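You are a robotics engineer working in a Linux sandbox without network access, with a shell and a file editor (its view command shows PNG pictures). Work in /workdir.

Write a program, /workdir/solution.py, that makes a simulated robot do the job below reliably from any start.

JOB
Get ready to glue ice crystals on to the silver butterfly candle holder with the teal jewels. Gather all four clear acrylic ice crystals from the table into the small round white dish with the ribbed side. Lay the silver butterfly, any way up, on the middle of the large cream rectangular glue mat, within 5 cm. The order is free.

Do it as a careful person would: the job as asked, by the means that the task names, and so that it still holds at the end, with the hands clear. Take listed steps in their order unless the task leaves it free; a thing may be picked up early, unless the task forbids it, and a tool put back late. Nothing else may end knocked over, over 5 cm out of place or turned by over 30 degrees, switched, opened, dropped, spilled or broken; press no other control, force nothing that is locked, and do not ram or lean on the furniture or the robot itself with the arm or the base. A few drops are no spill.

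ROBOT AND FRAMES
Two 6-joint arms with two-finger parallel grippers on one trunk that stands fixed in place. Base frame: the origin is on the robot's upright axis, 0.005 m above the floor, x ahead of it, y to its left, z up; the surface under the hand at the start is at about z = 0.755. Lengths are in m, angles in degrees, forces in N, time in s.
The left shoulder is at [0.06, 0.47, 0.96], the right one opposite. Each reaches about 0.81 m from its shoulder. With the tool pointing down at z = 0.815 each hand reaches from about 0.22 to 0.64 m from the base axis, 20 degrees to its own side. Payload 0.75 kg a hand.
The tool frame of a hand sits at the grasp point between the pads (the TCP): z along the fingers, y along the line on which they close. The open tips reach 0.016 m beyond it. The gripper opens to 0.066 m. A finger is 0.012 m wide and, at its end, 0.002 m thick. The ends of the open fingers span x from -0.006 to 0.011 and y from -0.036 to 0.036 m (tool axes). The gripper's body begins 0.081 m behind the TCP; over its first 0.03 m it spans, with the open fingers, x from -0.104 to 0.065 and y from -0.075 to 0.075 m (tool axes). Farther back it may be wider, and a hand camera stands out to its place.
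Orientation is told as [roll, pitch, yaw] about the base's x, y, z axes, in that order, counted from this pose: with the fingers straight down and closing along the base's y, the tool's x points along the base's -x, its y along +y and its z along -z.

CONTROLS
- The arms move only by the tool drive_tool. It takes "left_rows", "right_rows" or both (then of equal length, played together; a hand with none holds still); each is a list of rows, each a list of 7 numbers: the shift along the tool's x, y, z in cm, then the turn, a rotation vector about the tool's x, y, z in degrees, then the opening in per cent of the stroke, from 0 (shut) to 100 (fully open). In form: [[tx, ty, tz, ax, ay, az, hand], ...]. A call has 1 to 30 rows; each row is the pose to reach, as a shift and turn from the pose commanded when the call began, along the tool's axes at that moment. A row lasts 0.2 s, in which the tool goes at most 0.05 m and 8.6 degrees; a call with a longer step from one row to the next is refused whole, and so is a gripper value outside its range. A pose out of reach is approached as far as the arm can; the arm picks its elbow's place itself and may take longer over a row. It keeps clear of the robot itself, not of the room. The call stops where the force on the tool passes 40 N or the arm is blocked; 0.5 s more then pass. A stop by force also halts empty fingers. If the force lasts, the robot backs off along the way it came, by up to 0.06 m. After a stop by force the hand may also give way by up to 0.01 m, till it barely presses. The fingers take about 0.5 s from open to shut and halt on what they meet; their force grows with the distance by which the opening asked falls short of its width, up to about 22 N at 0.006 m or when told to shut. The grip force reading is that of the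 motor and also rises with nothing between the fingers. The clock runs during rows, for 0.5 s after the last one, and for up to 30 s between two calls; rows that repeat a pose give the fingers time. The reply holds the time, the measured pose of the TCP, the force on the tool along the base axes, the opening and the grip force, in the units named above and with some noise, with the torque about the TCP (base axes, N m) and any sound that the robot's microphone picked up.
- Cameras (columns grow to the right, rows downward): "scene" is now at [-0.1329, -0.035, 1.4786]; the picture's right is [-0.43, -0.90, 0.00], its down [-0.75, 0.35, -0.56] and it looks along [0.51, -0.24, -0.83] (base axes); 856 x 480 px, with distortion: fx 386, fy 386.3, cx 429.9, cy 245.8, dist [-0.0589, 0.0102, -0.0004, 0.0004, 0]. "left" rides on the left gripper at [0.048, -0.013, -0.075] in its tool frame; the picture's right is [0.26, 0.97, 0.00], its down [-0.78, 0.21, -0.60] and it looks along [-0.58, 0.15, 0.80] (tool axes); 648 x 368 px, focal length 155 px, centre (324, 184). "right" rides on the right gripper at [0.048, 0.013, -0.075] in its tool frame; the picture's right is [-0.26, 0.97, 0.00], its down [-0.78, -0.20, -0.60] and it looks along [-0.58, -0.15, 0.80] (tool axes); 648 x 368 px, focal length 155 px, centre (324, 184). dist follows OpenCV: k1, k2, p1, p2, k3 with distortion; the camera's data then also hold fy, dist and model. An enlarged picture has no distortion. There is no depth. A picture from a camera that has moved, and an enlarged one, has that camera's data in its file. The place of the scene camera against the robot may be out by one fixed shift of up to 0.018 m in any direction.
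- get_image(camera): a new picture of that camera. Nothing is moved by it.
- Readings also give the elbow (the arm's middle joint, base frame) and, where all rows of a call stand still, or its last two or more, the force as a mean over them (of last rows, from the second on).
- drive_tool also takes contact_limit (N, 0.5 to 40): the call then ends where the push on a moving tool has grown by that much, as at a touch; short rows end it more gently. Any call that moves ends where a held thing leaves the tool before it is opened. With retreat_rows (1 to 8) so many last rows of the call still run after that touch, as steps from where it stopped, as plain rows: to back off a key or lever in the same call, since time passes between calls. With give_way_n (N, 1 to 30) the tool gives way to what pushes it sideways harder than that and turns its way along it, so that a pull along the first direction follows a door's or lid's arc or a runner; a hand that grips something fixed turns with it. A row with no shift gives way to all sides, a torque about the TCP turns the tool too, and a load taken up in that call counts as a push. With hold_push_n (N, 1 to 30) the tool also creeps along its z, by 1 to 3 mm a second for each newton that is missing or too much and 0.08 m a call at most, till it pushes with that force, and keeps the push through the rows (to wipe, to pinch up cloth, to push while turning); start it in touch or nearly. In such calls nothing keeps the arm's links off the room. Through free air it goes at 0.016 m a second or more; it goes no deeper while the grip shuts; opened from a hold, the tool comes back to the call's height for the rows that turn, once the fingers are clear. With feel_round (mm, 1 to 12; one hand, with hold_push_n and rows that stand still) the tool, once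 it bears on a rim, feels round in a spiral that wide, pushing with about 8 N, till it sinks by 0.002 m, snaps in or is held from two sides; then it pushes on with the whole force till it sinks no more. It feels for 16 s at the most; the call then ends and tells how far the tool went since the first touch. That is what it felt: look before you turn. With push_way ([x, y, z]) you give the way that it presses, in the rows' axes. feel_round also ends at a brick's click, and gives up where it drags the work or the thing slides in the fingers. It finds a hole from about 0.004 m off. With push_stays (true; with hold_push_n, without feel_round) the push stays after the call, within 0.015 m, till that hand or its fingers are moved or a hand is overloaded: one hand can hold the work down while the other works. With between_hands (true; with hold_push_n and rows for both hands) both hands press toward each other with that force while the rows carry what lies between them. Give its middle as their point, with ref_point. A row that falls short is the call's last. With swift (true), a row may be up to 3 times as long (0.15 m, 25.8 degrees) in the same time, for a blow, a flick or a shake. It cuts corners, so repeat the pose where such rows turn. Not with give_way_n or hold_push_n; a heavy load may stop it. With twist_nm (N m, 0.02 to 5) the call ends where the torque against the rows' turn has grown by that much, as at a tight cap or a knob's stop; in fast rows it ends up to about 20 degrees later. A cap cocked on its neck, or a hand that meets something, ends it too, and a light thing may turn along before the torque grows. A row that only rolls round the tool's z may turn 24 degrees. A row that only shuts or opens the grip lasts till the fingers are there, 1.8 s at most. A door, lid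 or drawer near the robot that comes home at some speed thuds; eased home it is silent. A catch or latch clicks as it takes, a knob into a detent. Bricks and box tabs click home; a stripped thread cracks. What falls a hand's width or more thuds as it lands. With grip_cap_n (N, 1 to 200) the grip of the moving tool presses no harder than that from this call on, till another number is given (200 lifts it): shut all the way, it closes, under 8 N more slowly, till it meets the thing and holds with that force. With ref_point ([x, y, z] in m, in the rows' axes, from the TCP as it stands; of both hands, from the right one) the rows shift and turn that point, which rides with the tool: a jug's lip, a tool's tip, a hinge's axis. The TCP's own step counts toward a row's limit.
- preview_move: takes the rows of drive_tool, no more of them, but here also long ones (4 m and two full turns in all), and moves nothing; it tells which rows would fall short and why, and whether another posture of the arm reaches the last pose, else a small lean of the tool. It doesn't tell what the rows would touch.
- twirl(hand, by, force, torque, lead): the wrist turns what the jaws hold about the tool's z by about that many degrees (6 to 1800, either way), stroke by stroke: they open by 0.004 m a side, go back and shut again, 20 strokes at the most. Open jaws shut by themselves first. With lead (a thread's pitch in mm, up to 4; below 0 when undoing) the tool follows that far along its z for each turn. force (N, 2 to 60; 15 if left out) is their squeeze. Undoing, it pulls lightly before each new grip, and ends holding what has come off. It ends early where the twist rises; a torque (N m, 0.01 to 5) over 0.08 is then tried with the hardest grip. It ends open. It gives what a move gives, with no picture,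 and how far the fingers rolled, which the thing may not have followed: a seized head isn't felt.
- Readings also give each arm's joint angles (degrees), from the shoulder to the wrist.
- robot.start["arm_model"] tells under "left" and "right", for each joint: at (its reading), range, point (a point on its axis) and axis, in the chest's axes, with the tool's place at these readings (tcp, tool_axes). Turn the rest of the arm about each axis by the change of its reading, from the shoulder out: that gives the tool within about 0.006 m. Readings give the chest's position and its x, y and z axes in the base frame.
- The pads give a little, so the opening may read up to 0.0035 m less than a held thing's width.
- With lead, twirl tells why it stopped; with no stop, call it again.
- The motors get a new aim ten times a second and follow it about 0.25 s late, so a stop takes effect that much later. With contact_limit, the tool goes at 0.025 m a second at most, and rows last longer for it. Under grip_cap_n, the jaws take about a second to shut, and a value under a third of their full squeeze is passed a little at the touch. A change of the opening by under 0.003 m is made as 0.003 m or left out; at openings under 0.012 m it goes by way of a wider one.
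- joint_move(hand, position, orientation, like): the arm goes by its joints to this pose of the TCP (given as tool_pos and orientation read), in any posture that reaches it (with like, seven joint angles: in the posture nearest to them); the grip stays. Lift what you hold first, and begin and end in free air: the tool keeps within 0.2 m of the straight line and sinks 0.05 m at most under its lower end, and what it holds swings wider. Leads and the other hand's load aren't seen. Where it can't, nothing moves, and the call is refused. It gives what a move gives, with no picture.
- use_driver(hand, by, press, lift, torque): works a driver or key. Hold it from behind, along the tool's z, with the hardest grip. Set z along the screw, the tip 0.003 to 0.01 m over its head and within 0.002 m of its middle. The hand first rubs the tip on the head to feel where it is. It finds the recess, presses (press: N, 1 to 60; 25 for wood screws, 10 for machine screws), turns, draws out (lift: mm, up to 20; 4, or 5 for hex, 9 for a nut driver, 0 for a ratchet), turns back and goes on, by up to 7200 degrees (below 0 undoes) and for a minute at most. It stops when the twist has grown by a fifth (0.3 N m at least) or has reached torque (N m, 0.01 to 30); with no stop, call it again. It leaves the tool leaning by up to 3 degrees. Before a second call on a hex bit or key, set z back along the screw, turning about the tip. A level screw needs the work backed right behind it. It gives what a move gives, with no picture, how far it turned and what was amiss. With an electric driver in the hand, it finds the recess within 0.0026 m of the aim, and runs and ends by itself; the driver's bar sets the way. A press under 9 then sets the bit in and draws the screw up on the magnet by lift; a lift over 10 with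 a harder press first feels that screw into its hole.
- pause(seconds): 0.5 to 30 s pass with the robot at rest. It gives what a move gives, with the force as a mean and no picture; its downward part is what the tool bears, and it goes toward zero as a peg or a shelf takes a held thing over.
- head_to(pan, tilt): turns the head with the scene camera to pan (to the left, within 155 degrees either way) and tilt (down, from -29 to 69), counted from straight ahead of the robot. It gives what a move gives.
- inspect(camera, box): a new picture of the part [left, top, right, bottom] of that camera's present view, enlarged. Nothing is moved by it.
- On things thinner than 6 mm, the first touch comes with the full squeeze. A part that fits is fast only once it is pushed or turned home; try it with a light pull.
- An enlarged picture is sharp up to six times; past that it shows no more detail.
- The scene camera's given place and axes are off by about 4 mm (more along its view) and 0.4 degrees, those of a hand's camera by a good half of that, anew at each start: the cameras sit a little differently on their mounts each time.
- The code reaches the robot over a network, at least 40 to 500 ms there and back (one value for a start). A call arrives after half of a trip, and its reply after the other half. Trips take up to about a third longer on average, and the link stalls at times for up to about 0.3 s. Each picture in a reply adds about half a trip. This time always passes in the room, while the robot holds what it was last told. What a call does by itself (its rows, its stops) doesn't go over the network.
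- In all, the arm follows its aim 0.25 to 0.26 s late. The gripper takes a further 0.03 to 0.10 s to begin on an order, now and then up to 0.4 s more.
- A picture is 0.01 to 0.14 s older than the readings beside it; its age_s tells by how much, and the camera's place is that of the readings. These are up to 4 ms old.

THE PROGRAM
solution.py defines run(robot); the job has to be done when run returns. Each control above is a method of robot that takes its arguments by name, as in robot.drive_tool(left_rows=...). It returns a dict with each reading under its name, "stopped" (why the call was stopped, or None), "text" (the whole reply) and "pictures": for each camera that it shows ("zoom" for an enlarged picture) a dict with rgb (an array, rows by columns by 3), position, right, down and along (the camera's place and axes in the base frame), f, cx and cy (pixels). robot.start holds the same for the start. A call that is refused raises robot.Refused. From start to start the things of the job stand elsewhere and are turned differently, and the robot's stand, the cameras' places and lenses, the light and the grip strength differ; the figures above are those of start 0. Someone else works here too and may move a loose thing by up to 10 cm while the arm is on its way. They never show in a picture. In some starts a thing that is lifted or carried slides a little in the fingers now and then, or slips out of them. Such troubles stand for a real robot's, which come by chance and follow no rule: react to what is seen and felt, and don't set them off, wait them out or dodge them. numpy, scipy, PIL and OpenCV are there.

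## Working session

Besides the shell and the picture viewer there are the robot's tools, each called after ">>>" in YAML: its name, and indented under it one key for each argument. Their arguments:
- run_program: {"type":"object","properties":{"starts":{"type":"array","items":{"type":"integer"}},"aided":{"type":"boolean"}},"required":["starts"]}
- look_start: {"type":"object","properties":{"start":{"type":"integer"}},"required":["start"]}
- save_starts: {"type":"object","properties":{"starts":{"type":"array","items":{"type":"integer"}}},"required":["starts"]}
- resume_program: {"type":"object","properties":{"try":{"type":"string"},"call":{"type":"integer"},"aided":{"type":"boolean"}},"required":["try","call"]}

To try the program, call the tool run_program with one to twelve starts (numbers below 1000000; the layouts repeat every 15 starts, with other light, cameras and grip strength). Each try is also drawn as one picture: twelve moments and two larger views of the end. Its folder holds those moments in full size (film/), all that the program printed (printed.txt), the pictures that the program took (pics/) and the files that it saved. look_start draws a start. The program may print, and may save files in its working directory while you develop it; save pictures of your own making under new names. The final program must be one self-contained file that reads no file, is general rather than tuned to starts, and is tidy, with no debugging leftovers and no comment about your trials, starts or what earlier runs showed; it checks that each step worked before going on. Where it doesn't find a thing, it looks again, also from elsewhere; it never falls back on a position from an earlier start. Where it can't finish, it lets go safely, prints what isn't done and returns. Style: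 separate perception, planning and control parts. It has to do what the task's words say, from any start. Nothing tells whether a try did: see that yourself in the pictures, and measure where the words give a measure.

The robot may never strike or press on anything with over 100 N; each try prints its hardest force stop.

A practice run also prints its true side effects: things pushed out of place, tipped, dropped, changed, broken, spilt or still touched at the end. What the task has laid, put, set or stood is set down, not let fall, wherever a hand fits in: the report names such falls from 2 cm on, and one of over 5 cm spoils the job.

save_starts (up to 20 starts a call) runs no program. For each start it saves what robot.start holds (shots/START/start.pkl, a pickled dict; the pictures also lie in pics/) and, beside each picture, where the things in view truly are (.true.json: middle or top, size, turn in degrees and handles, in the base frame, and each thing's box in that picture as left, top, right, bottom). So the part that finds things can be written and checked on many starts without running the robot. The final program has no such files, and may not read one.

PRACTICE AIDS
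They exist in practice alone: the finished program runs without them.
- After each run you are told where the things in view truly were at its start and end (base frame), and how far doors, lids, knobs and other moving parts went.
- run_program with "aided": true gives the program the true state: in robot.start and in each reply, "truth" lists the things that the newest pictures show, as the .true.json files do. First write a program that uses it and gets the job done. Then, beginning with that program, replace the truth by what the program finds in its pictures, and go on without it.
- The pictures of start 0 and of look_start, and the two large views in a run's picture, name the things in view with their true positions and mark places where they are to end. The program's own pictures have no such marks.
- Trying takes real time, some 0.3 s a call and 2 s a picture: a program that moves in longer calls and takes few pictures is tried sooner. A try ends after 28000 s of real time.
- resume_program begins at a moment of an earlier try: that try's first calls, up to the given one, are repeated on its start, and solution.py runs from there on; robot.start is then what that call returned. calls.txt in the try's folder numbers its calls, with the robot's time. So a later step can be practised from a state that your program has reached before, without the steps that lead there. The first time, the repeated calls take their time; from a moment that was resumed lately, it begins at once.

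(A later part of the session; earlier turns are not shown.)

```bash
cd /workdir && cat src/40_job.py
```

```text
# ----------------------------------------------------------------------------------------------
# The job
# ----------------------------------------------------------------------------------------------

class Job:
    # Bearing (degrees, outward) and distance of the hand nearest the view, and the head's pan.
    VIEWPOINTS = [(90, 0.25, 0), (155, 0.45, 0), (-65, 0.45, 0), (90, 0.25, 35), (90, 0.25, -35)]
    CLEAR_SIGHTING = 0.65

    def __init__(self, robot):
        self.robot = robot
        self.head = Head(robot)
        self.arms = [Arm(robot, "left"), Arm(robot, "right")]
        self.linkages = [arm.linkage for arm in self.arms]
        self.scene = Scene(NOMINAL_TABLE)
        self.fresh = self.searching = False
        self.corrections, self.tables, self.dismissed = [], [], []
        self.gathered = 0
        self.butterfly_laid = False

    # Looking

    def park(self, bearing_degrees=90, distance=0.25):
        """Take both hands out of the scene camera's view."""
        for arm, outward in zip(self.arms, (1, -1)):
            in_view = outward * self.head.home[0] > 0
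            bearing, reach = (bearing_degrees, distance) if in_view else (90, 0.25)
            arm.rise_to(self.scene.table + TRAVEL_HEIGHT)
            arm.tuck(outward * np.radians(bearing), reach)

    def survey(self, complete, with_crystals):
        """Map the table anew, from one viewpoint after another till complete(scene) holds."""
        def within_reach(points):
            return np.min([flat_distance(points, link.shoulder) for link in self.linkages], axis=0) < 0.85

        scene = Scene(self.scene.table)
        for bearing, distance, pan in self.VIEWPOINTS:
            self.park(bearing, distance)
            self.head.turn(pan)
            view = self.head.map_table(scene.table, within_reach)
            if view:
                scene.read(view, with_crystals)
                scene.crystals = [c for c in scene.crystals if not self.is_dismissed(c)]
                note_scene(scene, view)  #DEV
            if complete(scene):
                break
        self.scene, self.fresh = scene, True
        self.park()

    def dismiss(self, crystal):
        """Note that the hand found nothing to take. A clear sighting gets a second chance, after
        a new survey, since the crystal may have been moved."""
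        clear = crystal.score > self.CLEAR_SIGHTING
        self.dismissed += [crystal.position - self.head.correction] * (1 if clear else 2)
        self.fresh = self.fresh and not clear

    def is_dismissed(self, crystal):
        return sum(flat_distance(crystal.position, spot + self.head.correction) < 0.015
                   for spot in self.dismissed) >= 2

    def align(self, mapped, found, table):
        """Shift the map so that it agrees with where the hands find things."""
        self.tables.append(table)
        measured = self.head.correction + found - mapped
        if flat_distance(measured, np.zeros(2)) < 0.045:
            self.corrections.append(measured)
        correction = at_height(np.median(self.corrections or [np.zeros(3)], axis=0),
                               np.median(self.tables) - NOMINAL_TABLE)
        self.scene.shift(correction - self.head.correction)
        self.head.correction = correction
        note(" align", measured, table, correction)  #DEV

    # Moving

    def approach(self, arm, pose):
        """Bring an empty hand to a pose from above, with the other arm out of the way."""
        level = self.scene.table + TRAVEL_HEIGHT
        for other, outward in zip(self.arms, (1, -1)):
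            other.rise_to(level)
            if other is not arm:
                other.tuck(outward * np.pi / 2)
        above = drawn_back(pose, max(level - pose.position[2], 0))
        if arm.pose.position[2] > level + 0.08:
            arm.tuck(arm.linkage.polar(above.position)[0])
        arm.opening = FULL_OPENING
        arm.swing(above)
        arm.move(pose, 0.008)

    def choose_arm(self, plan):
        """The arm for which plan(arm) is cheapest, with that plan."""
        plans = [(arm, choice) for arm in self.arms if (choice := plan(arm))]
        return min(plans, key=lambda pair: pair[1].cost, default=(None, None))

    def let_go(self):
        """Set down whatever a hand still holds, open it and lift it clear."""
        for arm in self.arms:
            if arm.holding:
                with suppress(Setback, self.robot.Refused):
                    arm.touch_down(arm.pose, arm.pose.position[2] - self.scene.table, patience=4)
            with suppress(Setback, self.robot.Refused):
                if arm.opening == 0:
                    arm.open_to(arm.width + 0.015)
                arm.rise_to(self.scene.table + TRAVEL_HEIGHT)

    def persist(self, step, tries):
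        """Repeat a step till it reports that nothing is left to do."""
        for _ in range(tries):
            try:
                if not step():
                    return
            except (Setback, self.robot.Refused) as setback:
                print("Trying again:", setback)
                note("SETBACK", setback)  #DEV
                self.fresh = False
                self.let_go()

    # Crystals

    def crystals_to_try(self):
        """Clear sightings come first. While crystals are missing, doubtful sightings and the
        scene camera's blind spot follow."""
        def clear(scene):
            return [c for c in scene.crystals if c.score > self.CLEAR_SIGHTING]

        missing = self.gathered < CRYSTAL_COUNT
        if not (self.fresh and (clear(self.scene) or self.searching)):
            self.survey(lambda scene: scene.dish and (clear(scene) or not missing), with_crystals=True)
            self.searching = missing and not clear(self.scene)
        if not self.scene.dish:
            return []
        if not self.searching:
            return clear(self.scene)
        hidden = Crystal(self.scene.blind_spot, 0.0, 0.0)
        return [c for c in self.scene.crystals + [hidden] if not self.is_dismissed(c)]

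    def gather_next(self):
        """Take one crystal to the dish or toward it; False when there is no more to do."""
        def plan(crystal, arm):
            grasp = plan_crystal_grasp(arm.linkage, self.scene, crystal)
            onward = grasp and self.plan_delivery(arm)
            return onward and replace(grasp, cost=grasp.cost + onward.cost)

        for crystal in self.crystals_to_try():
            arm, grasp = self.choose_arm(partial(plan, crystal))
            self.scene.crystals = [c for c in self.scene.crystals if c is not crystal]
            note("CRYSTAL", arm and arm.side, crystal.position, crystal.score, grasp and grasp.cost)  #DEV
            if arm:
                self.approach(arm, drawn_back(grasp.pose, 0.085))
            sighted = arm and self.sight_crystal(arm, crystal.position, 0.045)
            if sighted:
                self.searching = False
                self.deliver(arm, self.pick_crystal(arm, crystal, sighted))
            else:
                self.dismiss(crystal)
            return True
        return False

    def plan_delivery(self, arm):
        """How an arm gets rid of a crystal: in the dish, or where the other arm can take it."""
        release = plan_crystal_release(arm.linkage, self.scene)
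        taker = next(other.linkage for other in self.arms if other is not arm)
        if release or not plan_crystal_release(taker, self.scene):
            return release
        relay = plan_crystal_relay(arm.linkage, taker, self.scene)
        return relay and replace(relay, cost=relay.cost + 3)

    def sight_crystal(self, arm, expected, radius):
        picture = arm.look(expected, radius + 0.025)
        crystal = find_crystal_near(picture, expected, radius)
        note_crystal(picture, expected, radius, crystal)  #DEV
        return crystal if crystal and not self.scene.in_dish(crystal.position) else None

    def pick_crystal(self, arm, mapped, crystal):
        """Grasp a crystal that the hand has sighted; gives the pose of the grasp."""
        plan = plan_crystal_grasp(arm.linkage, self.scene, crystal)
        if not plan:
            self.dismiss(mapped)
            raise Setback("no room to grasp a crystal")
        axes, gap = plan.pose.axes, 0.018 if self.tables else 0.028
        arm.opening = CRYSTAL_OPENING
        arm.move(drawn_back(plan.pose, 0.06), 0.008)
        crystal = self.sight_crystal(arm, crystal.position, 0.025)
        if not crystal:
            self.dismiss(mapped)
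            raise Setback("a crystal is gone from under the hand")
        above = seated(axes, crystal.position + gap * UP)
        arm.move(above, 0.002)
        if not arm.touch_down(above, gap + 0.03):
            self.dismiss(mapped)
            raise Setback("no table under the fingers")
        table = arm.pose.place_of(hand_points(arm.width))[:, 2].min() - 0.001
        level = min(table, np.median(self.tables or [table]) + 0.002) + CRYSTAL_HEIGHT / 2
        seat = arm.pose.place_of(CRYSTAL_SEAT) + 0.0015 * UP
        crystal = self.sight_crystal(arm, at_height(seat, level), 0.025) or crystal
        arm.move(seated(axes, at_height(crystal.position + 0.005 * axes[:, 2], seat[2])), 0.0012)
        arm.shut(squeeze=10)
        note_hold(arm)  #DEV
        if not 0.011 < arm.width < 0.031:
            arm.open_to(CRYSTAL_OPENING)
            raise Setback("the fingers missed a crystal")
        self.scene.crystals = [c for c in self.scene.crystals
                               if flat_distance(c.position, crystal.position) > 0.018]
        self.align(mapped.position, crystal.position, table)
        return arm.pose

    def carry_crystal(self, arm, goal):
        path = plan_crystal_carry(arm.linkage, self.scene, arm.pose, goal)
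        arm.move(path[0], 0.008)
        arm.travel(path, pace=0.02)
        if arm.width < 0.008:
            arm.holding = False
            raise Setback("a crystal slipped out")

    def deliver(self, arm, origin):
        """Take the held crystal on; if that fails, put it back."""
        try:
            delivery = self.plan_delivery(arm)
            if not delivery:
                raise Setback("nowhere to take a crystal")
            if self.scene.in_dish(delivery.pose.place_of(CRYSTAL_SEAT)):
                self.put_in_dish(arm)
            else:
                self.carry_crystal(arm, delivery.pose)
                self.put_on_table(arm, delivery.pose)
        except Setback:
            if arm.holding:
                arm.rise_to(origin.position[2] + 0.065)
                arm.swing(drawn_back(origin, 0.065), pace=0.02)
                self.put_on_table(arm, origin)
            elif arm.opening == 0 and self.scene.in_dish(arm.pose.place_of(CRYSTAL_SEAT)):
                self.gathered += 1
            raise

    def find_way_into_dish(self, arm):
        """Hold the crystal over the dish as the hand's camera sees it; gives the pose inside."""
        for _ in range(3):
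            mapped, release = self.scene.dish, plan_crystal_release(arm.linkage, self.scene)
            if not release:
                break
            axes = release.pose.axes
            self.carry_crystal(arm, seated(axes, dish_seat(mapped, axes, self.gathered)))
            picture = arm.look(mapped.rim, 0.075)
            dish = find_dish_near(picture, mapped.rim)
            note_dish(picture, mapped.rim, dish)  #DEV
            if not dish:
                break
            self.scene.dish = replace(dish, rim=at_height(dish.rim, mapped.rim[2]))
            if flat_distance(dish.rim, mapped.rim) < 0.02:
                return seated(axes, dish_seat(dish, axes, self.gathered))
        raise Setback("the dish is not where it was mapped")

    def put_in_dish(self, arm):
        inside = self.find_way_into_dish(arm)
        gap = 0.024 if self.gathered else 0.012
        arm.move(inside.shifted(0.05 * UP))
        arm.move(inside.shifted(gap * UP))
        arm.touch_down(inside.shifted(gap * UP), gap + 0.004)
        arm.open_to(arm.width + 0.007)
        self.gathered += 1
        arm.rise_to(inside.position[2] + 0.035)
        arm.open_to(arm.opening + 0.01)

    def put_on_table(self, arm, pose):
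        above = pose.shifted(0.014 * UP)
        arm.move(above)
        arm.touch_down(above, 0.035)
        arm.open_to(CRYSTAL_OPENING)
        self.scene.crystals.insert(0, Crystal(pose.place_of(CRYSTAL_SEAT), heading(pose.axes[:, 0]), 1.0))

    # The butterfly

    def lay_butterfly(self):
        """Check where the butterfly lies and, unless that is the mat's middle, take it there
        or toward it; False when there is no more to do."""
        if not (self.fresh and self.scene.butterfly and self.scene.mat):
            self.survey(lambda scene: scene.butterfly and scene.mat and scene.dish, with_crystals=False)
        scene = self.scene
        if not (scene.butterfly and scene.mat):
            return False
        off = flat_distance(scene.butterfly.middle, scene.mat.middle)
        self.butterfly_laid = off < 0.045
        note("BUTTERFLY off", off)  #DEV
        if off < 0.032:
            return False
        arm, pinch = self.choose_arm(
            lambda arm: plan_pinch(arm.linkage, self.linkages, scene, scene.butterfly))
        if not arm:
            return False
        self.fresh = self.butterfly_laid = False
        self.carry_butterfly(arm, self.pinch_butterfly(arm, pinch))
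        return True

    @staticmethod
    def sight_butterfly(arm, expected):
        picture = arm.look(expected.place_of([0.02, 0, 0.05]), 0.08)
        butterfly = find_butterfly_near(picture, expected)
        note_butterfly(picture, expected, butterfly, arm)  #DEV
        if not butterfly or flat_distance(butterfly.position, expected.position) > 0.04:
            raise Setback("the butterfly is not where it was expected")
        return butterfly

    def pinch_butterfly(self, arm, pinch):
        """Close in on the foot in stages, looking before each; gives the butterfly as held."""
        butterfly = self.scene.butterfly
        self.approach(arm, drawn_back(butterfly @ pinch.meeting, 0.06))
        arm.opening = PINCH_OPENING
        for gap, tolerance in ((0.028, 0.003), (0.006, 0.0015), (0, 0.001)):
            butterfly = self.sight_butterfly(arm, butterfly)
            arm.move(backed_off(butterfly @ pinch.meeting, gap), tolerance)
        arm.shut(squeeze=30)
        butterfly = self.sight_butterfly(arm, arm.pose @ pinch.holding.inverse())
        if np.linalg.norm(arm.pose.place_of(FINGERTIP) - butterfly.position) > FOOT_RADIUS:
            raise Setback("the fingers missed the butterfly's foot")
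        return butterfly

    def carry_butterfly(self, arm, butterfly):
        pinch = butterfly.inverse() @ arm.pose
        laying = plan_laying(arm.linkage, self.linkages, self.scene, butterfly, pinch)
        if not laying:
            raise Setback("no way to carry the butterfly")
        note("  laying", laying.cost, laying.pose.position, laying.path[6].position)  #DEV
        arm.move(laying.path[0], 0.005)
        self.sight_butterfly(arm, arm.pose @ pinch.inverse())
        arm.travel(laying.path, pace=0.015)
        with suppress(Setback): self.sight_butterfly(arm, arm.pose @ pinch.inverse())  #DEV
        above = laying.pose.shifted(0.016 * UP)
        arm.move(above)
        arm.touch_down(above, 0.04)
        arm.open_to(PINCH_OPENING)
        arm.move(backed_off(arm.pose, 0.02), 0.008)

    def report(self):
        if self.gathered < CRYSTAL_COUNT:
            print(f"Not done: only {self.gathered} of {CRYSTAL_COUNT} crystals are known to be in the dish.")
        if not self.butterfly_laid:
            print("Not done: the butterfly was not seen on the middle of the mat.")
        if self.gathered >= CRYSTAL_COUNT and self.butterfly_laid:
            print("Done: the crystals are in the dish and the butterfly lies on the mat.")

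    def do(self):
        self.persist(self.gather_next, tries=20)
        self.persist(self.lay_butterfly, tries=8)
        if self.gathered < CRYSTAL_COUNT:
            # The butterfly may have hidden a crystal or left no room for the fingers.
            self.dismissed, self.fresh = [], False
            self.persist(self.gather_next, tries=8)
        self.persist(self.park, tries=3)
        self.report()


def run(robot):
    robot = Spy(robot)  #DEV
    Job(robot).do()
```

```bash
cd /workdir && cat dev/sum.py; python3 dev/sum.py '013_*'; grep -v "^   " runs/013_start16/log.txt | cut -c1-220 | head -90; ls runs/013_start16
```

```text
import sys,glob,re
for d in sorted(sum((glob.glob('/workdir/runs/'+p) for p in sys.argv[1:]),[])):
    L=open(d+'/log.txt').read().splitlines(); f=lambda pat:[float(x) for l in L for x in re.findall(pat,l)]
    mn=lambda a:'%.2f'%min(a) if a else '-'
    print(d.split('/')[-1],'maps',sum('SCENE' in l for l in L),'cr',''.join(re.findall(r'CRYSTAL (.)',' '.join(L))),mn(f(r'CRYSTAL \w+ \[.*?\] ([\d.]+)')),'hand',mn(f(r'  crystal \[.*?\] \[.*?\] ([\d.]+)')),'none',sum('  crystal' in l and 'None' in l for l in L),'dish',mn(f(r'  dish \[.*?\] \[.*?\] ([\d.]+)')),'bf',mn(f(r'  butterfly \[.*?\] ([\d.]+)')),'w',[int(x*1000) for x in f(r'shut ([\d.]+)')],'off',[int(x*1000) for x in f(r'off ([\d.]+)')],'text',sum('TEXT' in l or 'REFUSED' in l for l in L))
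013_start0 maps 3 cr rlrrr 0.99 hand 0.75 none 0 dish 1.15 bf 20.46 w [20, 18, 19, 14, 17, 2] off [352, 4] text 0
013_start11 maps 5 cr rrrrr 0.99 hand 0.68 none 0 dish 1.18 bf 22.05 w [18, 19, 18, 0, 17, 0] off [329, 6] text 0
013_start16 maps 17 cr llllNllll 0.00 hand 0.66 none 5 dish 1.11 bf 20.71 w [17, 17, 18, 1] off [351, 9] text 0
013_start2 maps 5 cr llll 0.96 hand 0.78 none 0 dish 1.14 bf 21.32 w [19, 17, 17, 19, 2] off [367, 18] text 0
013_start3 maps 3 cr rrrr 0.97 hand 0.75 none 0 dish 1.27 bf 18.59 w [19, 17, 17, 22, 2] off [343, 3] text 0
013_start30 maps 2 cr llll 1.06 hand 0.89 none 0 dish 1.00 bf - w [20, 19, 18, 17] off [352] text 0
013_start45 maps 4 cr lllrl 1.00 hand 0.70 none 0 dish 1.07 bf 14.95 w [18, 18, 19, 17, 18, 2, 2] off [351, 369, 5] text 0
013_start68 maps 4 cr llll 0.88 hand 0.85 none 0 dish 1.25 bf 16.45 w [17, 18, 19, 20, 1, 1] off [388, 61, 5] text 0
[27 9] SCENE [1783 1565] dish None mat (array([0.5041, 0.7038, 0.755 ]), 0.86, '') bf (array([0.2852, 0.9794, 0.7747]), 0.94, '')
[51 34] SCENE [1783 1532] dish (array([0.2484, 0.7799, 0.8016]), 1.07, '') mat (array([0.5041, 0.7038, 0.755 ]), 0.86, '') bf (array([0.2851, 0.979 , 0.775 ]), 0.95, '')
[51 34]   c [0.2749 0.6371 0.762 ] 1.26  out 0.929 leak 0.000797 busy 0.816 ring 0.0168 tint 0.00637 foreign 4.53e-19
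[51 34]   c [0.7686 1.118  0.762 ] 0.47  out 0.385 leak 0.314 busy 0.746 ring 0.156 tint 0.00703 foreign -6.48e-17
[53 78] CRYSTAL left [0.2749 0.6371 0.762 ] 1.256633 0.1867
[56 86]    move left [0.2709 0.6447 0.8576] q [ 44.  11. 122.  -8.  49. -69.] errs [[0.3, -0.7, -0.8]] rot [-0.1  0.3 -0.4]
[57 86]   mount False
[57 86]   crystal [0.2749 0.6371 0.762 ] [ -1.3 -22.1   0. ] 0.87  out 0.531 leak 0.00016 busy 0.503 ring 0.014 tint 0.0161 foreign 2.28e-17
[58 89]    move left [0.2706 0.6217 0.8326] q [ 40.  13. 126.  -8.  43. -68.] errs [[-0.6, -1.3, -0.1]] rot [-0.2 -0.1  0. ]
[59 89]   mount False
[59 89]   crystal [0.2736 0.615  0.762 ] [-1.3  0.8  0. ] 0.78  out 0.486 leak 0.086 busy 0.489 ring 0.0087 tint 0.0135 foreign 8.88e-17
[61 92]    move left [0.2706 0.6196 0.8006] q [ 40.  19. 128. -10.  35. -66.] errs [[-1.5, -1.3, -1.3], [0.1, 0.2, 0.2]] rot [-0.3  0.1  0.1]
[78 111]    touch 0.0015 [ 2.1  0.7  2.1  1.6  0.8  2.4  0.9  1.3  2.2  1.6  1.   1.6  1.6  1.   1.2  0.2 -0. ] [0.2719 0.6206 0.7781]
[79 111]   mount [-3.5628  0.1551  2.8496]
[79 111]   crystal [0.2737 0.6169 0.7673] [-2.5  2.4  0. ] 1.06  out 0.732 leak 0.00235 busy 0.417 ring 0.0218 tint 0.0228 foreign 8.88e-17
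[82 115]    move left [0.2697 0.6226 0.7796] q [ 40.  23. 128. -11.  31. -64.] errs [[1.2, 2.2, 1.2], [-0.0, -1.8, -1.5], [-0.2, 0.1, -0.2]] rot [-0.2  0.3 -0.1]
[83 119]    shut 0.0173
[84 119]  align [-0.0037 -0.0178  0.0053] 0.7603 [-0.0037 -0.0178  0.0053]
[85 121]    move left [0.2688 0.6227 0.8043] q [ 41.  18. 128. -10.  36. -66.] errs [[-0.8, 0.0, -1.1]] rot [-0.1 -0.  -0.3]
[87 126]   dish [0.2447 0.762  0.8069] [-0.7 -6.6  1.4] 1.11 
[88 128]    move left [0.2551 0.764  0.8384] q [ 56.  25. 107.  -0.  48.  19.] errs [[-0.3, -1.8, -0.5]] rot [-0.   0.  -0.1]
[89 129]    move left [0.2551 0.764  0.8004] q [ 56.  30. 108.  -0.  42.  19.] errs [[-0.5, -0.8, -0.7]] rot [0.2 0.3 0. ]
[97 138]    touch 0.0021 [1.1 2.4 1.4 2.8 1.6 1.3 1.  0.4] [0.2555 0.7662 0.7891]
[98 140]    open 0.024 0.023
[100 143]    open 0.034 0.0341
[126 149] SCENE [1788 1576] dish None mat (array([0.4998, 0.6855, 0.7603]), 0.86, '') bf (array([0.2815, 0.9614, 0.78  ]), 0.95, '')
[151 175] SCENE [1788 1559] dish (array([0.249 , 0.7649, 0.8069]), 1.08, '') mat (array([0.4998, 0.6855, 0.7603]), 0.86, '') bf (array([0.2815, 0.9614, 0.78  ]), 0.95, '')
[151 175]   c [0.7643 1.0992 0.7673] 0.48  out 0.404 leak 0.21 busy 0.712 ring 0.173 tint 0.0061 foreign 1.85e-17
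[178 228] SCENE [1788 1576] dish (array([0.249 , 0.7649, 0.8069]), 1.08, '') mat (array([0.4998, 0.6855, 0.7603]), 0.86, '') bf (array([0.2815, 0.9614, 0.78  ]), 0.95, '')
[178 228]   c [0.1103 0.7628 0.7673] 1.19  out 0.858 leak 0.00541 busy 0.715 ring 0.0266 tint 0.00997 foreign 0
[178 228]   c [0.0318 0.6741 0.7673] 0.73  out 0.548 leak 0.144 busy 0.52 ring 0.0531 tint 0.00826 foreign -1.34e-17
[178 228]   c [0.7643 1.0992 0.7673] 0.48  out 0.404 leak 0.21 busy 0.712 ring 0.173 tint 0.0061 foreign 1.85e-17
[178 228]   c [-0.2548  0.8731  0.7673] 0.45  out 0.383 leak 0.168 busy 0.41 ring 0.249 tint 0.0409 foreign 0
[181 276] CRYSTAL left [0.1103 0.7628 0.7673] 1.1900451 0.0315
[184 281]    move left [0.1097 0.7658 0.8633] q [ 80.  13. 117.   0.  50. -20.] errs [[0.2, -0.8, -0.5]] rot [0.  0.3 0. ]
[185 281]   mount False
[185 281]   crystal [0.1103 0.7628 0.7673] [ 1.8 -1.3  0. ] 0.90  out 0.558 leak 1.57e-06 busy 0.549 ring 0.00744 tint 0.0143 foreign -1.31e-17
[186 284]    move left [0.1106 0.7641 0.8383] q [ 80.  17. 119.   0.  44. -40.] errs [[0.6, -1.6, -0.9]] rot [-0.   0.2 -0.2]
[187 284]   mount False
[187 284]   crystal [0.1121 0.7615 0.7673] [-0.8  0.3  0. ] 0.80  out 0.44 leak 0.0306 busy 0.554 ring 0.0074 tint 0.0193 foreign 2.22e-17
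[189 287]    move left [0.1098 0.7644 0.7963] q [ 80.  24. 121.   0.  36. -39.] errs [[0.7, -2.5, -0.2], [-0.1, 0.1, -0.5]] rot [-0.3  0.1  0.1]
[201 301]    touch 0.0018 [1.4 1.2 1.3 2.1 1.6 2.2 2.6 1.  2.6 1.  0.4 0.1] [0.1106 0.7658 0.7793]
[202 301]   mount [-3.4865 -0.0322  2.3576]
[202 301]   crystal [0.1121 0.7633 0.7691] [-1.  -2.4  0. ] 1.06  out 0.726 leak 0.0091 busy 0.497 ring 0.0359 tint 0.0217 foreign 8.88e-17
[207 307]    move left [0.1096 0.7635 0.7808] q [ 80.  26. 121.   0.  32. -39.] errs [[-2.1, 0.5, -1.4], [-0.2, -1.3, -1.1], [-0.3, -1.7, -0.4], [-0.5, -2.7, -0.3], [-0.2, -2.3, -0.3]] rot [-0.5  0.4 -0.2]
[208 310]    shut 0.0175
[209 310]  align [-0.0029 -0.0198  0.0071] 0.7621 [-0.0033 -0.0188  0.0062]
[210 312]    move left [0.1098 0.7657 0.8052] q [ 81.  22. 120.  -0.  37. -38.] errs [[0.3, 0.2, 0.4]] rot [-0.4  0.6 -0.2]
[212 317]   dish [0.2494 0.7639 0.8077] [-2.3 -4.8  1.1] 1.23 
[213 319]    move left [0.244  0.7568 0.8388] q [ 57.  23. 110.  -0.  47.  20.] errs [[-0.1, -0.8, -0.2]] rot [-0.1  0.1  0.2]
[214 321]    move left [0.244  0.7568 0.8128] q [ 57.  27. 111.  -0.  43.  20.] errs [[-0.4, -0.7, -1.5]] rot [0.  0.3 0.1]
[229 338]    no touch 0.002 [1.  1.7 2.6 1.1 2.8 1.6 2.5 0.7 1.8 2.2 2.  1.5 0.3 1.6 1.4] [0.2457 0.7604 0.7895]
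[230 339]    open 0.0248 0.0247
[232 342]    open 0.0348 0.0346
[232 342] CRYSTAL left [0.0322 0.6732 0.7682] 0.7328459 0.2323
[235 347]    move left [0.039  0.6784 0.8638] q [ 91.   0. 133.   6.  51.  49.] errs [[0.4, -1.2, -0.6]] rot [-0.   0.4  0.4]
[236 347]   mount [-3.6091 -0.11    2.66  ]
[236 347]   crystal [0.0322 0.6732 0.7682] [ 3.2 -2.8  0. ] 0.66  out 0.39 leak 0.000226 busy 0.349 ring 0.000984 tint 0.0122 foreign -2.6e-17
[237 350]    move left [0.0404 0.6757 0.8388] q [ 91.   5. 135.   6.  45.  40.] errs [[1.1, -1.9, -1.2]] rot [ 0.   0.1 -0.3]
[238 350]   mount [-3.442  -0.3312  2.8595]
[238 350]   crystal [0.0354 0.6704 0.7682] [-1.2  0.8  0. ] 0.85  out 0.557 leak 0.0081 busy 0.416 ring 0.00347 tint 0.013 foreign 5.24e-17
[240 353]    move left [0.037  0.6742 0.7968] q [ 92.  14. 137.   8.  34.  39.] errs [[-0.3, -2.9, -1.8], [-0.0, -0.1, 0.0]] rot [ 0.   0.3 -0.1]
[257 373]    touch 0.0012 [1.1 1.  1.1 1.  1.1 1.1 1.3 1.3 1.9 0.5 1.8 0.4 1.6 1.3 0.7 0.4 0.1] [0.0368 0.6766 0.7791]
[258 373]   mount [-3.7109 -0.0701  2.891 ]
[258 373]   crystal [0.034  0.6737 0.7684] [-0.9 -2.9  0. ] 1.01  out 0.727 leak 0.053 busy 0.398 ring 0.0176 tint 0.0166 foreign -8.14e-17
[261 377]    move left [0.0356 0.6734 0.7806] q [ 93.  18. 138.   9.  29.  38.] errs [[1.7, -0.2, -0.2], [-0.2, 1.0, 0.6], [-0.1, 0.2, 0.2]] rot [ 0.1 -0.1  0.2]
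[262 380]    shut 0.0185
[263 380]  align [-0.0024 -0.0212  0.0064] 0.7614 [-0.0029 -0.0198  0.0064]
[264 382]    move left [0.0361 0.6753 0.8054] q [ 93.  12. 136.   7.  36.  39.] errs [[0.3, -0.5, -0.6]] rot [0.4 0.2 0.3]
[266 386]   dish [0.2476 0.7582 0.808 ] [-0.7 -0.7  0.4] 1.19 
[267 388]    move left [0.258  0.7659 0.8383] q [ 56.  25. 106.  -0.  49.  19.] errs [[0.0, -0.8, -1.4]] rot [0.1 0.3 0.1]
[268 389]    move left [0.258  0.7659 0.8123] q [ 56.  29. 107.  -0.  44.  19.] errs [[0.0, -1.1, -1.6]] rot [0.1 0.2 0.1]
[282 406]    no touch 0.0021 [-0.   3.1  1.2  2.3  1.8  2.2  1.2  1.3  2.3  1.7  0.4  1.4  2.   2. ] [0.2591 0.7688 0.791 ]
[283 407]    open 0.025 0.0247
[285 410]    open 0.035 0.0348
[311 416] SCENE [1788 1576] dish None mat (array([0.5007, 0.6835, 0.7614]), 0.86, '') bf (array([0.2822, 0.9592, 0.7813]), 0.95, '')
[336 442] SCENE [1788 1559] dish (array([0.253 , 0.7657, 0.8079]), 1.01, '') mat (array([0.5007, 0.6835, 0.7614]), 0.86, '') bf (array([0.2823, 0.9595, 0.7813]), 0.95, '')
[336 442]   c [0.8457 1.1259 0.7684] 0.47  out 0.323 leak 0.211 busy 0.531 ring 0.197 tint 0.0542 foreign 6.17e-17
[363 495] SCENE [1788 1576] dish (array([0.253 , 0.7657, 0.8079]), 1.01, '') mat (array([0.5007, 0.6835, 0.7614]), 0.86, '') bf (array([0.2823, 0.9595, 0.7813]), 0.95, '')
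[363 495]   c [-0.254   0.8712  0.7684] 0.47  out 0.374 leak 0.156 busy 0.407 ring 0.226 tint 0.042 foreign 0
[363 495]   c [0.8457 1.1259 0.7684] 0.47  out 0.323 leak 0.211 busy 0.531 ring 0.197 tint 0.0542 foreign 6.17e-17
[385 544] SCENE [1606 1383] dish (array([0.253 , 0.7657, 0.8079]), 1.01, '') mat (array([0.5007, 0.6835, 0.7614]), 0.86, '') bf (array([0.2742, 0.9529, 0.7809]), 0.96, '')
[385 544]   c [-0.254   0.8712  0.7684] 0.47  out 0.374 leak 0.156 busy 0.407 ring 0.226 tint 0.042 foreign 0
[385 544]   c [0.8457 1.1259 0.7684] 0.47  out 0.323 leak 0.211 busy 0.531 ring 0.197 tint 0.0542 foreign 6.17e-17
[406 582] SCENE [1482 1977] dish (array([0.253 , 0.7657, 0.8079]), 1.01, '') mat (array([0.5007, 0.6835, 0.7614]), 0.86, '') bf (array([0.2742, 0.9529, 0.7809]), 0.96, '')
[406 582]   c [-0.254   0.8712  0.7684] 0.47  out 0.374 leak 0.156 busy 0.407 ring 0.226 tint 0.042 foreign 0
[406 582]   c [0.8457 1.1259 0.7684] 0.47  out 0.323 leak 0.211 busy 0.531 ring 0.197 tint 0.0542 foreign 6.17e-17
[406 582] CRYSTAL left [-0.254   0.8712  0.7684] 0.47159323 0.1882
[409 626]    move left [-0.252   0.8734  0.8644] q [128.  48.  62.  -0.  70.  80.] errs [[1.0, -1.2, -1.2]] rot [-0.2 -0.1  0. ]
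[410 626]   mount False
calls.txt
film
film.png
log.txt
map027.jpg
map051.jpg
map126.jpg
map151.jpg
map178.jpg
map311.jpg
map336.jpg
map363.jpg
map385.jpg
map406.jpg
map470.jpg
map495.jpg
map520.jpg
map545.jpg
map572.jpg
map594.jpg
map616.jpg
pics
printed.txt
seen.pkl
solution.py
```

```bash
cd /workdir && cat src/12_dish_mat.py src/13_butterfly.py; cat dev/spy.py
```

```text
@dataclass
class Dish:
    rim: np.ndarray
    score: float


def correlate_points(image, offsets):
    """For each pixel, the mean of the image at the given offsets from it."""
    reach = int(np.abs(offsets).max()) + 2
    kernel = np.zeros((2 * reach + 1,) * 2, np.float32)
    cells = np.round(offsets + reach).astype(int)
    np.add.at(kernel, (cells[:, 1], cells[:, 0]), 1 / len(offsets))
    return cv2.filter2D(np.float32(image), -1, kernel, borderType=cv2.BORDER_CONSTANT)


def rim_candidates(view, level, count):
    """The middles of thin bright rings of the rim's size in an overhead picture."""
    mm = view.scale_at(at_height(view.position, level)) / 1000
    light, blue = light_and_blue(blur(view.rgb, 0.8 * mm))
    usual = np.median(blue[light >= np.percentile(light, 60)])
    white = (np.abs(blue - usual) < 0.15) & (light > np.percentile(light, 90) - 1.0)
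    ridges = []
    for direction in circle(24)[:12, :2]:
        dx, dy = np.round(4.5 * mm * direction).astype(int)
        ahead, behind = (light - np.roll(light, (s * dy, s * dx), axis=(0, 1)) for s in (-1, 1))
        ahead, behind = np.clip(ahead / 0.08, -1, 1), np.clip(behind / 0.08, -1, 1)
        ridges += [(direction, white * (0.7 * behind + 0.3 * np.abs(ahead))),
                   (-direction, white * (0.7 * ahead + 0.3 * np.abs(behind)))]
    score = np.zeros_like(light)
    for direction, ridge in ridges:
        dx, dy = np.round(RIM_RADIUS * 1000 * mm * direction).astype(int)
        score += np.roll(ridge, (-dy, -dx), axis=(0, 1)) / len(ridges)
    return [view.on_level(pixel, level) for pixel in peaks(score, int(20 * mm), 0.2, count)]


class DishFinder:
    """Finds the dish in an overhead picture by its rim: a bright ring with a sharp outer edge,
    darker within, and calm outside except where the ribbed wall shows."""
    SPOKES = circle(72)

    def __init__(self, view, level):
        self.view, self.level = view, level
        self.mm = mm = view.scale_at(at_height(view.position, level)) / 1000
        self.light, _ = light_and_blue(view.rgb)
        self.clear = cv2.erode(np.float32(self.light > np.percentile(self.light, 90) - 1.1),
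                               np.ones((int(7 * mm) | 1,) * 2))
        fine = blur(self.light, max(0.5 * mm, 0.7)) - blur(self.light, 1.2 * mm)
        sharp = np.hypot(*np.gradient(fine * mm))
        self.edges = np.minimum(np.log1p(sharp / 0.004) / 2.5, 1)

    def evidence(self, light, edges, middles, tilts):
        """For each candidate rim and spoke: how well it fits, and whether it is in clear view."""
        spokes = self.SPOKES @ turned(np.c_[tilts, np.zeros(len(tilts))]).transpose(0, 2, 1)

        def at(image, radius):
            return sample(image, self.view.project(middles[:, None] + radius * spokes))

        walled = np.sum(spokes * (self.view.position - middles)[:, None], axis=2) > 0.058
        top = at(light, RIM_RADIUS)
        fit = (at(edges, DISH_RADIUS) - np.where(walled, 0.3, at(edges, DISH_RADIUS + 0.004))
               + 0.5 * np.tanh((top - at(light, RIM_RADIUS - 0.0045)) / 0.12)
               + 0.2 * np.tanh((top - at(light, 0.03)) / 0.1))
        return fit, at(self.clear, DISH_RADIUS)

    def fit(self, guess, sway):
        """The best rim near a guess; sway is how far tilt and height may be off."""
        sight = (guess - self.view.position) / (guess[2] - self.view.position[2])
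        shifts = np.array([[0.004, 0, 0], [0, 0.004, 0], sway[1] * sight])

        def score(light, edges, tries):
            fit, clear = self.evidence(light, edges, guess + tries[:, :3] @ shifts, tries[:, 3:] * sway[0])
            return (np.sum(fit * clear, axis=1) / np.maximum(clear.sum(axis=1), 45)
                    - 0.004 * np.sum(tries[:, 2:] ** 2, axis=1))

        stages = [partial(score, blur(self.light, width * self.mm), blur(self.edges, width * self.mm))
                  for width in (1.5, 0.5)]
        best = climb(stages, 5)
        self.tilt = np.degrees(best[3:] * sway[0])  #DEV
        return Dish(guess + best[:3] @ shifts, stages[-1](best[None])[0])


def find_dish(view, table):
    """The dish in an overhead picture from the distant scene camera."""
    finder = DishFinder(view, table + DISH_HEIGHT)
    dishes = [finder.fit(guess, (0.002, 0.001)) for guess in rim_candidates(view, finder.level, 6)]
    find_dish.all = dishes  #DEV
    return max((d for d in dishes if d.score > 0.7), key=lambda d: d.score, default=None)


def find_dish_near(picture, expected):
    """The dish in a hand camera's picture, close to where its rim is expected."""
    finder = DishFinder(picture.overhead(expected, 0.2, 0.0005), expected[2])
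    guesses = [expected] + rim_candidates(finder.view, finder.level, 3)
    dish = max((finder.fit(guess, (0.05, 0.005)) for guess in guesses), key=lambda d: d.score)
    return dish if dish.score > 0.55 else None


@dataclass
class Mat:
    middle: np.ndarray
    yaw: float
    score: float

    def distance(self, points):
        """How far points lie outside the mat; negative inside."""
        local = (points - self.middle) @ about_z(self.yaw)
        return np.max(np.abs(local[..., :2]) - np.array(MAT_SIZE) / 2, axis=-1)


def find_mat(view, table):
    """The rectangle of the mat's size that is yellower than the table along its sides."""
    step = 0.003
    corners = view.on_level([[0, 0], view.size - 1], table)
    view = view.overhead(corners.mean(axis=0), np.abs(corners[1] - corners[0])[:2], step)
    light, blue = light_and_blue(blur(view.rgb, 0.8))
    bright = light > np.percentile(light, 90) - 0.6
    best = Mat(None, 0.0, 0.0)
    for yaw in np.radians(np.arange(0, 180, 3)):
        sides = []
        for k in range(4):
            outward, along = about_z(yaw + k * np.pi / 2)[:2, :2].T
            dx, dy = np.round(3 * outward).astype(int)
            (blue_in, light_in, bright_in), (blue_out, light_out, _) = (
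                [np.roll(image, (s * dy, s * dx), axis=(0, 1)) for image in (blue, light, bright)]
                for s in (1, -1))
            edge = (np.clip((blue_out - blue_in) / 0.06, -1, 1) * bright_in
                    * (np.abs(light_in - light_out) < 0.45))
            run = np.linspace(-0.45, 0.45, 40)[:, None] * MAT_SIZE[1 - k % 2]
            sides.append(correlate_points(edge, (outward * MAT_SIZE[k % 2] / 2 + run * along) / step))
        score = np.tensordot([0.2, 0.4, 0.25, 0.15], np.sort(sides, axis=0), 1)
        if score.max() > best.score:
            row, column = np.unravel_index(score.argmax(), score.shape)
            best = Mat(view.on_level([column, row], table), yaw, score.max())
            find_mat.map = score  #DEV
    return best if best.score > 0.42 else None


def find_bare_table(view, dish):
    """A mask of the calm surface that the dish stands on."""
    light, blue = light_and_blue(blur(view.rgb, 1.5))
    around = view.project(dish.rim - DISH_HEIGHT * UP + 0.085 * circle(60))
    calm = ((np.hypot(*np.gradient(light)) < 0.012)
            & (np.abs(blue - np.median(sample(blue, around))) < 0.1)
            & (light > np.median(sample(light, around)) - 0.5))
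    labels, _ = ndimage.label(ndimage.binary_erosion(calm, iterations=2))
    touching = ndimage.map_coordinates(labels, around.T[::-1], order=0)
    return np.isin(labels, touching[touching > 0])


@dataclass
class Butterfly(Pose):
    score: float = 0.0

    @property
    def middle(self):
        return self.place_of(BUTTERFLY_MIDDLE)


BUTTERFLY_HULL = np.vstack([FOOT_RADIUS * circle(18), JEWELS[::2], WING_EDGE, WING_EDGE * [1, -1, 1]])
RESTING_AXES = about_y(np.radians(113)) @ about_z(np.pi)


def tealness(rgb):
    smooth = blur(rgb, 0.7)
    grey = smooth.mean(axis=2)
    white = np.median(smooth[grey >= np.percentile(grey, 70)], axis=0) + 1
    red, green, blue = np.moveaxis(smooth / white, 2, 0)
    return np.float32((np.minimum(green, blue) - red) / (green + blue + 0.3))


class ButterflyFinder:
    """Finds the butterfly by matching the pattern of its teal jewels."""

    def __init__(self, picture, near):
        self.picture = picture
        self.mm = picture.scale_at(near) / 1000
        self.tealness = tealness(picture.rgb)
        self.teal = np.float32(self.tealness > 0.065)

    def response(self, width_mm):
        """Close to 1 on rows of jewels, 0 on plain or solid teal areas, negative beside rows."""
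        sigma = width_mm * self.mm
        band = blur(self.teal, sigma) - blur(self.teal, 2 * sigma + 1.5 * self.mm)
        return np.clip(band / (0.75 / (1 + width_mm)), -0.5, 1)

    def match(self, response, origins, axes):
        """The score of each pose; jewels that face away from the camera count little."""
        points = origins[:, None] + JEWELS @ axes.transpose(0, 2, 1)
        facing = np.sum(JEWEL_NORMALS @ axes.transpose(0, 2, 1)
                        * unit(self.picture.position - points), axis=2)
        weights = np.clip(2.5 * facing + 0.25, 0, 1)
        hits = sample(response, self.picture.project(points))
        return np.sum(weights * hits, axis=1) / np.maximum(weights.sum(axis=1), 30)

    def resting_guesses(self, table, count):
        """The best matches among poses in which the butterfly rests on the table."""
        response = self.response(2.5)
        anchors = peaks(blur(response, self.mm), max(int(2 * self.mm), 2), 0.3, 1500)
        if not len(anchors):
            return []
        height = table - (BUTTERFLY_HULL @ RESTING_AXES[2]).min()
        guesses = []
        for yaw in np.radians(np.arange(0, 360, 6)):
            axes = about_z(yaw) @ RESTING_AXES
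            origins = np.vstack([self.picture.on_level(anchors, height + jewel[2]) - jewel
                                 for jewel in JEWELS[[1, 5, 8, 17, 38]] @ axes.T])
            scores = self.match(response, origins, axes[None])
            guesses.append(Butterfly(origins[scores.argmax()], axes, scores.max()))
        return sorted(guesses, key=lambda guess: -guess.score)[:count]

    def refine(self, guess, sway):
        """The best pose near a guess; sway is how far tilt and height may be off."""
        spread = np.array([0.006, 0.006, sway[1], sway[0], sway[0], 0.07])
        pivot = JEWELS.mean(axis=0)

        def poses(tries):
            axes = turned(tries[:, 3:] * spread[3:]) @ guess.axes
            return guess.place_of(pivot) + tries[:, :3] * spread[:3] - axes @ pivot, axes

        def score(response, tries):
            return self.match(response, *poses(tries)) - 0.004 * np.sum(tries[:, 2:5] ** 2, axis=1)

        stages = [partial(score, self.response(width)) for width in (3.0, 1.8, 1.0)]
        best = climb(stages, 6)[None]
        origins, axes = poses(best)
        return Butterfly(origins[0], axes[0], stages[-1](best)[0])

    def jewel_centres(self):
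        """The pixels in the middles of the teal jewels, with their glints filled in."""
        strongest = ndimage.maximum_filter(self.tealness, int(6 * self.mm))
        jewels = np.clip(self.tealness / np.maximum(0.65 * strongest, 0.09), 0, 1)
        solid = jewels > 0.6
        jewels[ndimage.binary_dilation(ndimage.binary_fill_holes(solid) & ~solid)] = 1
        blobs = blur(jewels, 1.5 * self.mm) - blur(jewels, 2.3 * self.mm)
        return peaks(blobs, int(4 * self.mm), 0.06, 300)

    def pin_down(self, guess):
        """Match single jewels of a close view, from many starts round a guess. The score is the
        number of jewels that fit."""
        centres = self.jewel_centres()
        if len(centres) < 8:
            return Butterfly(guess.position, guess.axes)
        rays, camera = unit(self.picture.rays(centres)), self.picture.position
        random, count, pivot = np.random.default_rng(0), 150, JEWELS.mean(axis=0)
        middles = guess.place_of(pivot) + random.normal(0, 0.004, (count, 3))
        axes = turned(random.normal(0, 0.05, (count, 3))) @ guess.axes
        facing = np.sum(JEWEL_NORMALS @ guess.axes.T * unit(camera - guess.place_of(JEWELS)), axis=1)
        for tolerance in np.geomspace(0.004, 0.0005, 16):
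            arms = (JEWELS[facing > 0.1] - pivot) @ axes.transpose(0, 2, 1)
            sights = middles[:, None] + arms - camera
            nearest = rays[np.argmax(sights @ rays.T, axis=2)]
            across = np.eye(3) - nearest[..., None] * nearest[..., None, :]
            errors = np.einsum("njab,njb->nja", across, sights)
            weights = np.exp(-0.5 * np.sum(errors ** 2, axis=2) / tolerance ** 2)
            slopes = np.concatenate([across, np.cross(arms[:, :, None], across)], axis=3)
            normal = np.einsum("nj,njak,njal->nkl", weights, slopes, slopes)
            pull = np.einsum("nj,njak,nja->nk", weights, slopes, errors)
            steps = -np.linalg.solve(normal + np.diag([0.03] * 3 + [2e-4] * 3), pull[..., None])[..., 0]
            middles, axes = middles + steps[:, :3], turned(steps[:, 3:]) @ axes
        best = weights.sum(axis=1).argmax()
        self.info = (np.nonzero(facing > 0.1)[0], nearest[best], weights[best], np.sort(weights.sum(axis=1))[::-1])  #DEV
        return Butterfly(middles[best] - axes[best] @ pivot, axes[best], weights[best].sum())


def best_of(sightings):
    return max(filter(None, sightings), key=lambda sighting: sighting.score, default=None)


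def find_butterfly(view, table):
    """The resting butterfly in an overhead picture from the scene camera."""
    finder = ButterflyFinder(view, at_height(view.position, table + 0.035))
    guesses = finder.resting_guesses(table, 3)
    for sway in ((0.01, 0.003), (0.2, 0.003)):
        butterfly = best_of(finder.refine(guess, sway) for guess in guesses)
        if butterfly and butterfly.score > 0.6:
            return butterfly
    return None


def find_butterfly_near(picture, expected):
    """The butterfly in a hand camera's picture, close to the expected pose."""
    middle = expected.place_of(JEWELS.mean(axis=0))
    finder = ButterflyFinder(picture.facing(middle, 0.2, 0.00035), middle)
    butterfly = best_of(map(finder.pin_down, [expected, finder.refine(expected, (0.07, 0.007))]))
    if butterfly.score < 18:
        wider = best_of(finder.refine(expected.shifted(0.018 * way), (0.07, 0.007)) for way in circle(6))
        butterfly = best_of([butterfly, finder.pin_down(wider)])
    find_butterfly_near.last = butterfly  #DEV
    return butterfly if butterfly.score > 12 else None




import pickle as _pk, time as _time
np.set_printoptions(suppress=True, linewidth=220, precision=4)
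_S = dict(call=0, truth=[], t=0, seen=[])
def note(*a):
    with open("log.txt", "a") as f: print("[%d %.0f]" % (_S["call"], _S["t"]), *[round(float(x), 4) if isinstance(x, float) else x for x in a], file=f)
def _keep(kind, **kw):
    _S["seen"].append(dict(kind=kind, call=_S["call"], truth=[t for t in _S["truth"] if any(k in t["name"] for k in ("crystal", "dish", "butterfly", "mat"))], **kw))
    _pk.dump(_S["seen"], open("seen.pkl", "wb"))
def _err(key, p):
    T = [np.array(t.get("centre", t.get("top"))) for t in _S["truth"] if key in t["name"]]
    return min(((p - t) * 1000 for t in T), key=np.linalg.norm).round() if T else ""
def _info(c): return " ".join(f"{k} {v:.3g}" for k, v in (c.info or {}).items())
def note_scene(s, view):
    _S["truth"] = _S.get("wide", [])
    note("SCENE", view.size, "dish", s.dish and (s.dish.rim, round(float(s.dish.score), 2), _err("bead dish", s.dish.rim)), "mat", s.mat and (s.mat.middle, round(float(s.mat.score), 2), _err("mat", s.mat.middle)), "bf", s.butterfly and (s.butterfly.middle, round(float(s.butterfly.score), 2), _err("jewelled", s.butterfly.middle)))
    for c in s.crystals[:8]: note("  c", c.position, "%.2f" % c.score, _err("crystal", c.position), _info(c))
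    im = np.ascontiguousarray(np.clip(view.rgb, 0, 255).astype(np.uint8)[:, :, ::-1]); ip = lambda p: tuple(int(v) for v in view.project(p))
    for c in s.crystals: cv2.circle(im, ip(c.position), 22, (0, 0, 255), 1); cv2.putText(im, "%.2f" % c.score, ip(c.position + [.022, 0, 0]), 0, 0.7, (0, 0, 255), 2)
    for p in s.spots: cv2.circle(im, ip(p), 1, (0, 160, 0), 1)
    for p in (s.dish and s.dish.rim, s.mat and s.mat.middle, s.butterfly and s.butterfly.middle):
        if p is not None: cv2.circle(im, ip(p), 6, (255, 0, 0), 2)
    cv2.imwrite("map%03d.jpg" % _S["call"], im)
    _keep("scene", first=_S["widecall"], position=view.position, table=s.table, corners=view.on_level([[0, 0], view.size - 1], s.table))
def note_crystal(p, e, r, c):
    note("  crystal", e, c and ((c.position - e) * 1000).round(1), c and "%.2f" % c.score, c and _err("crystal", c.position), c and _info(c)); _keep("crystal", position=p.position, expected=e, radius=r)
def note_dish(p, e, d):
    note("  dish", e, d and ((d.rim - e) * 1000).round(1), d and "%.2f" % d.score, d and _err("bead dish", d.rim)); _keep("dish", position=p.position, expected=e)
def note_hold(arm):
    p = arm.look(arm.pose.place_of(CRYSTAL_SEAT), 0.04); _keep("hold", position=p.position)
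def note_butterfly(p, e, b, arm):
    b = find_butterfly_near.last; h = b.inverse() @ arm.pose
    note("  butterfly", b.middle, "%.2f" % b.score, "d", ((b.position - e.position) * 1000).round(1), np.degrees(e.turn_to(b)).round(1), _err("jewelled", b.middle), "tip", (h.place_of(FINGERTIP) * 1000).round(1), "z", h.axes[:, 2].round(2), "w", arm.width)
    _keep("butterfly", position=p.position, expected=(e.position, e.axes), found=(b.position, b.axes), hand=(arm.pose.position, arm.pose.axes), width=arm.width)
class Spy:
    def __init__(s, r): s._r = r; s.start = r.start; s.Refused = r.Refused
    def __getattr__(s, n):
        def f(**kw):
            try: r = getattr(s._r, n)(**kw)
            except s.Refused as e: note("REFUSED", n, e); raise
            _S["call"] += 1; _S["t"] = r.get("time_s", _S["t"])
            if r.get("pictures"): _S["truth"] = r.get("truth", [])
            if n == "get_image" and kw["camera"] == "scene": _S["wide"] = _S["truth"]; _S["widecall"] = _S["call"]
            if r.get("stopped"): note("STOPPED", n, r["stopped"], r.get("left_ft_force"), r.get("right_ft_force"))
            extra = [l for l in r.get("text", "").splitlines() if any(k in l for k in ("sound", "short", "reach", "clear"))]
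            if extra: note("TEXT", extra)
            return r
        return f
```

```bash
cd /workdir && python3 - <<'E'
import cv2,numpy as np
ims=[cv2.imread(f'runs/013_start16/map{n}.jpg') for n in ('311','336','363','385')]
ims=[cv2.resize(i,(800,700)) for i in ims]
cv2.imwrite('tmp/m.png',np.vstack([np.hstack(ims[:2]),np.hstack(ims[2:])]))
E
```

```text
(no output)
```

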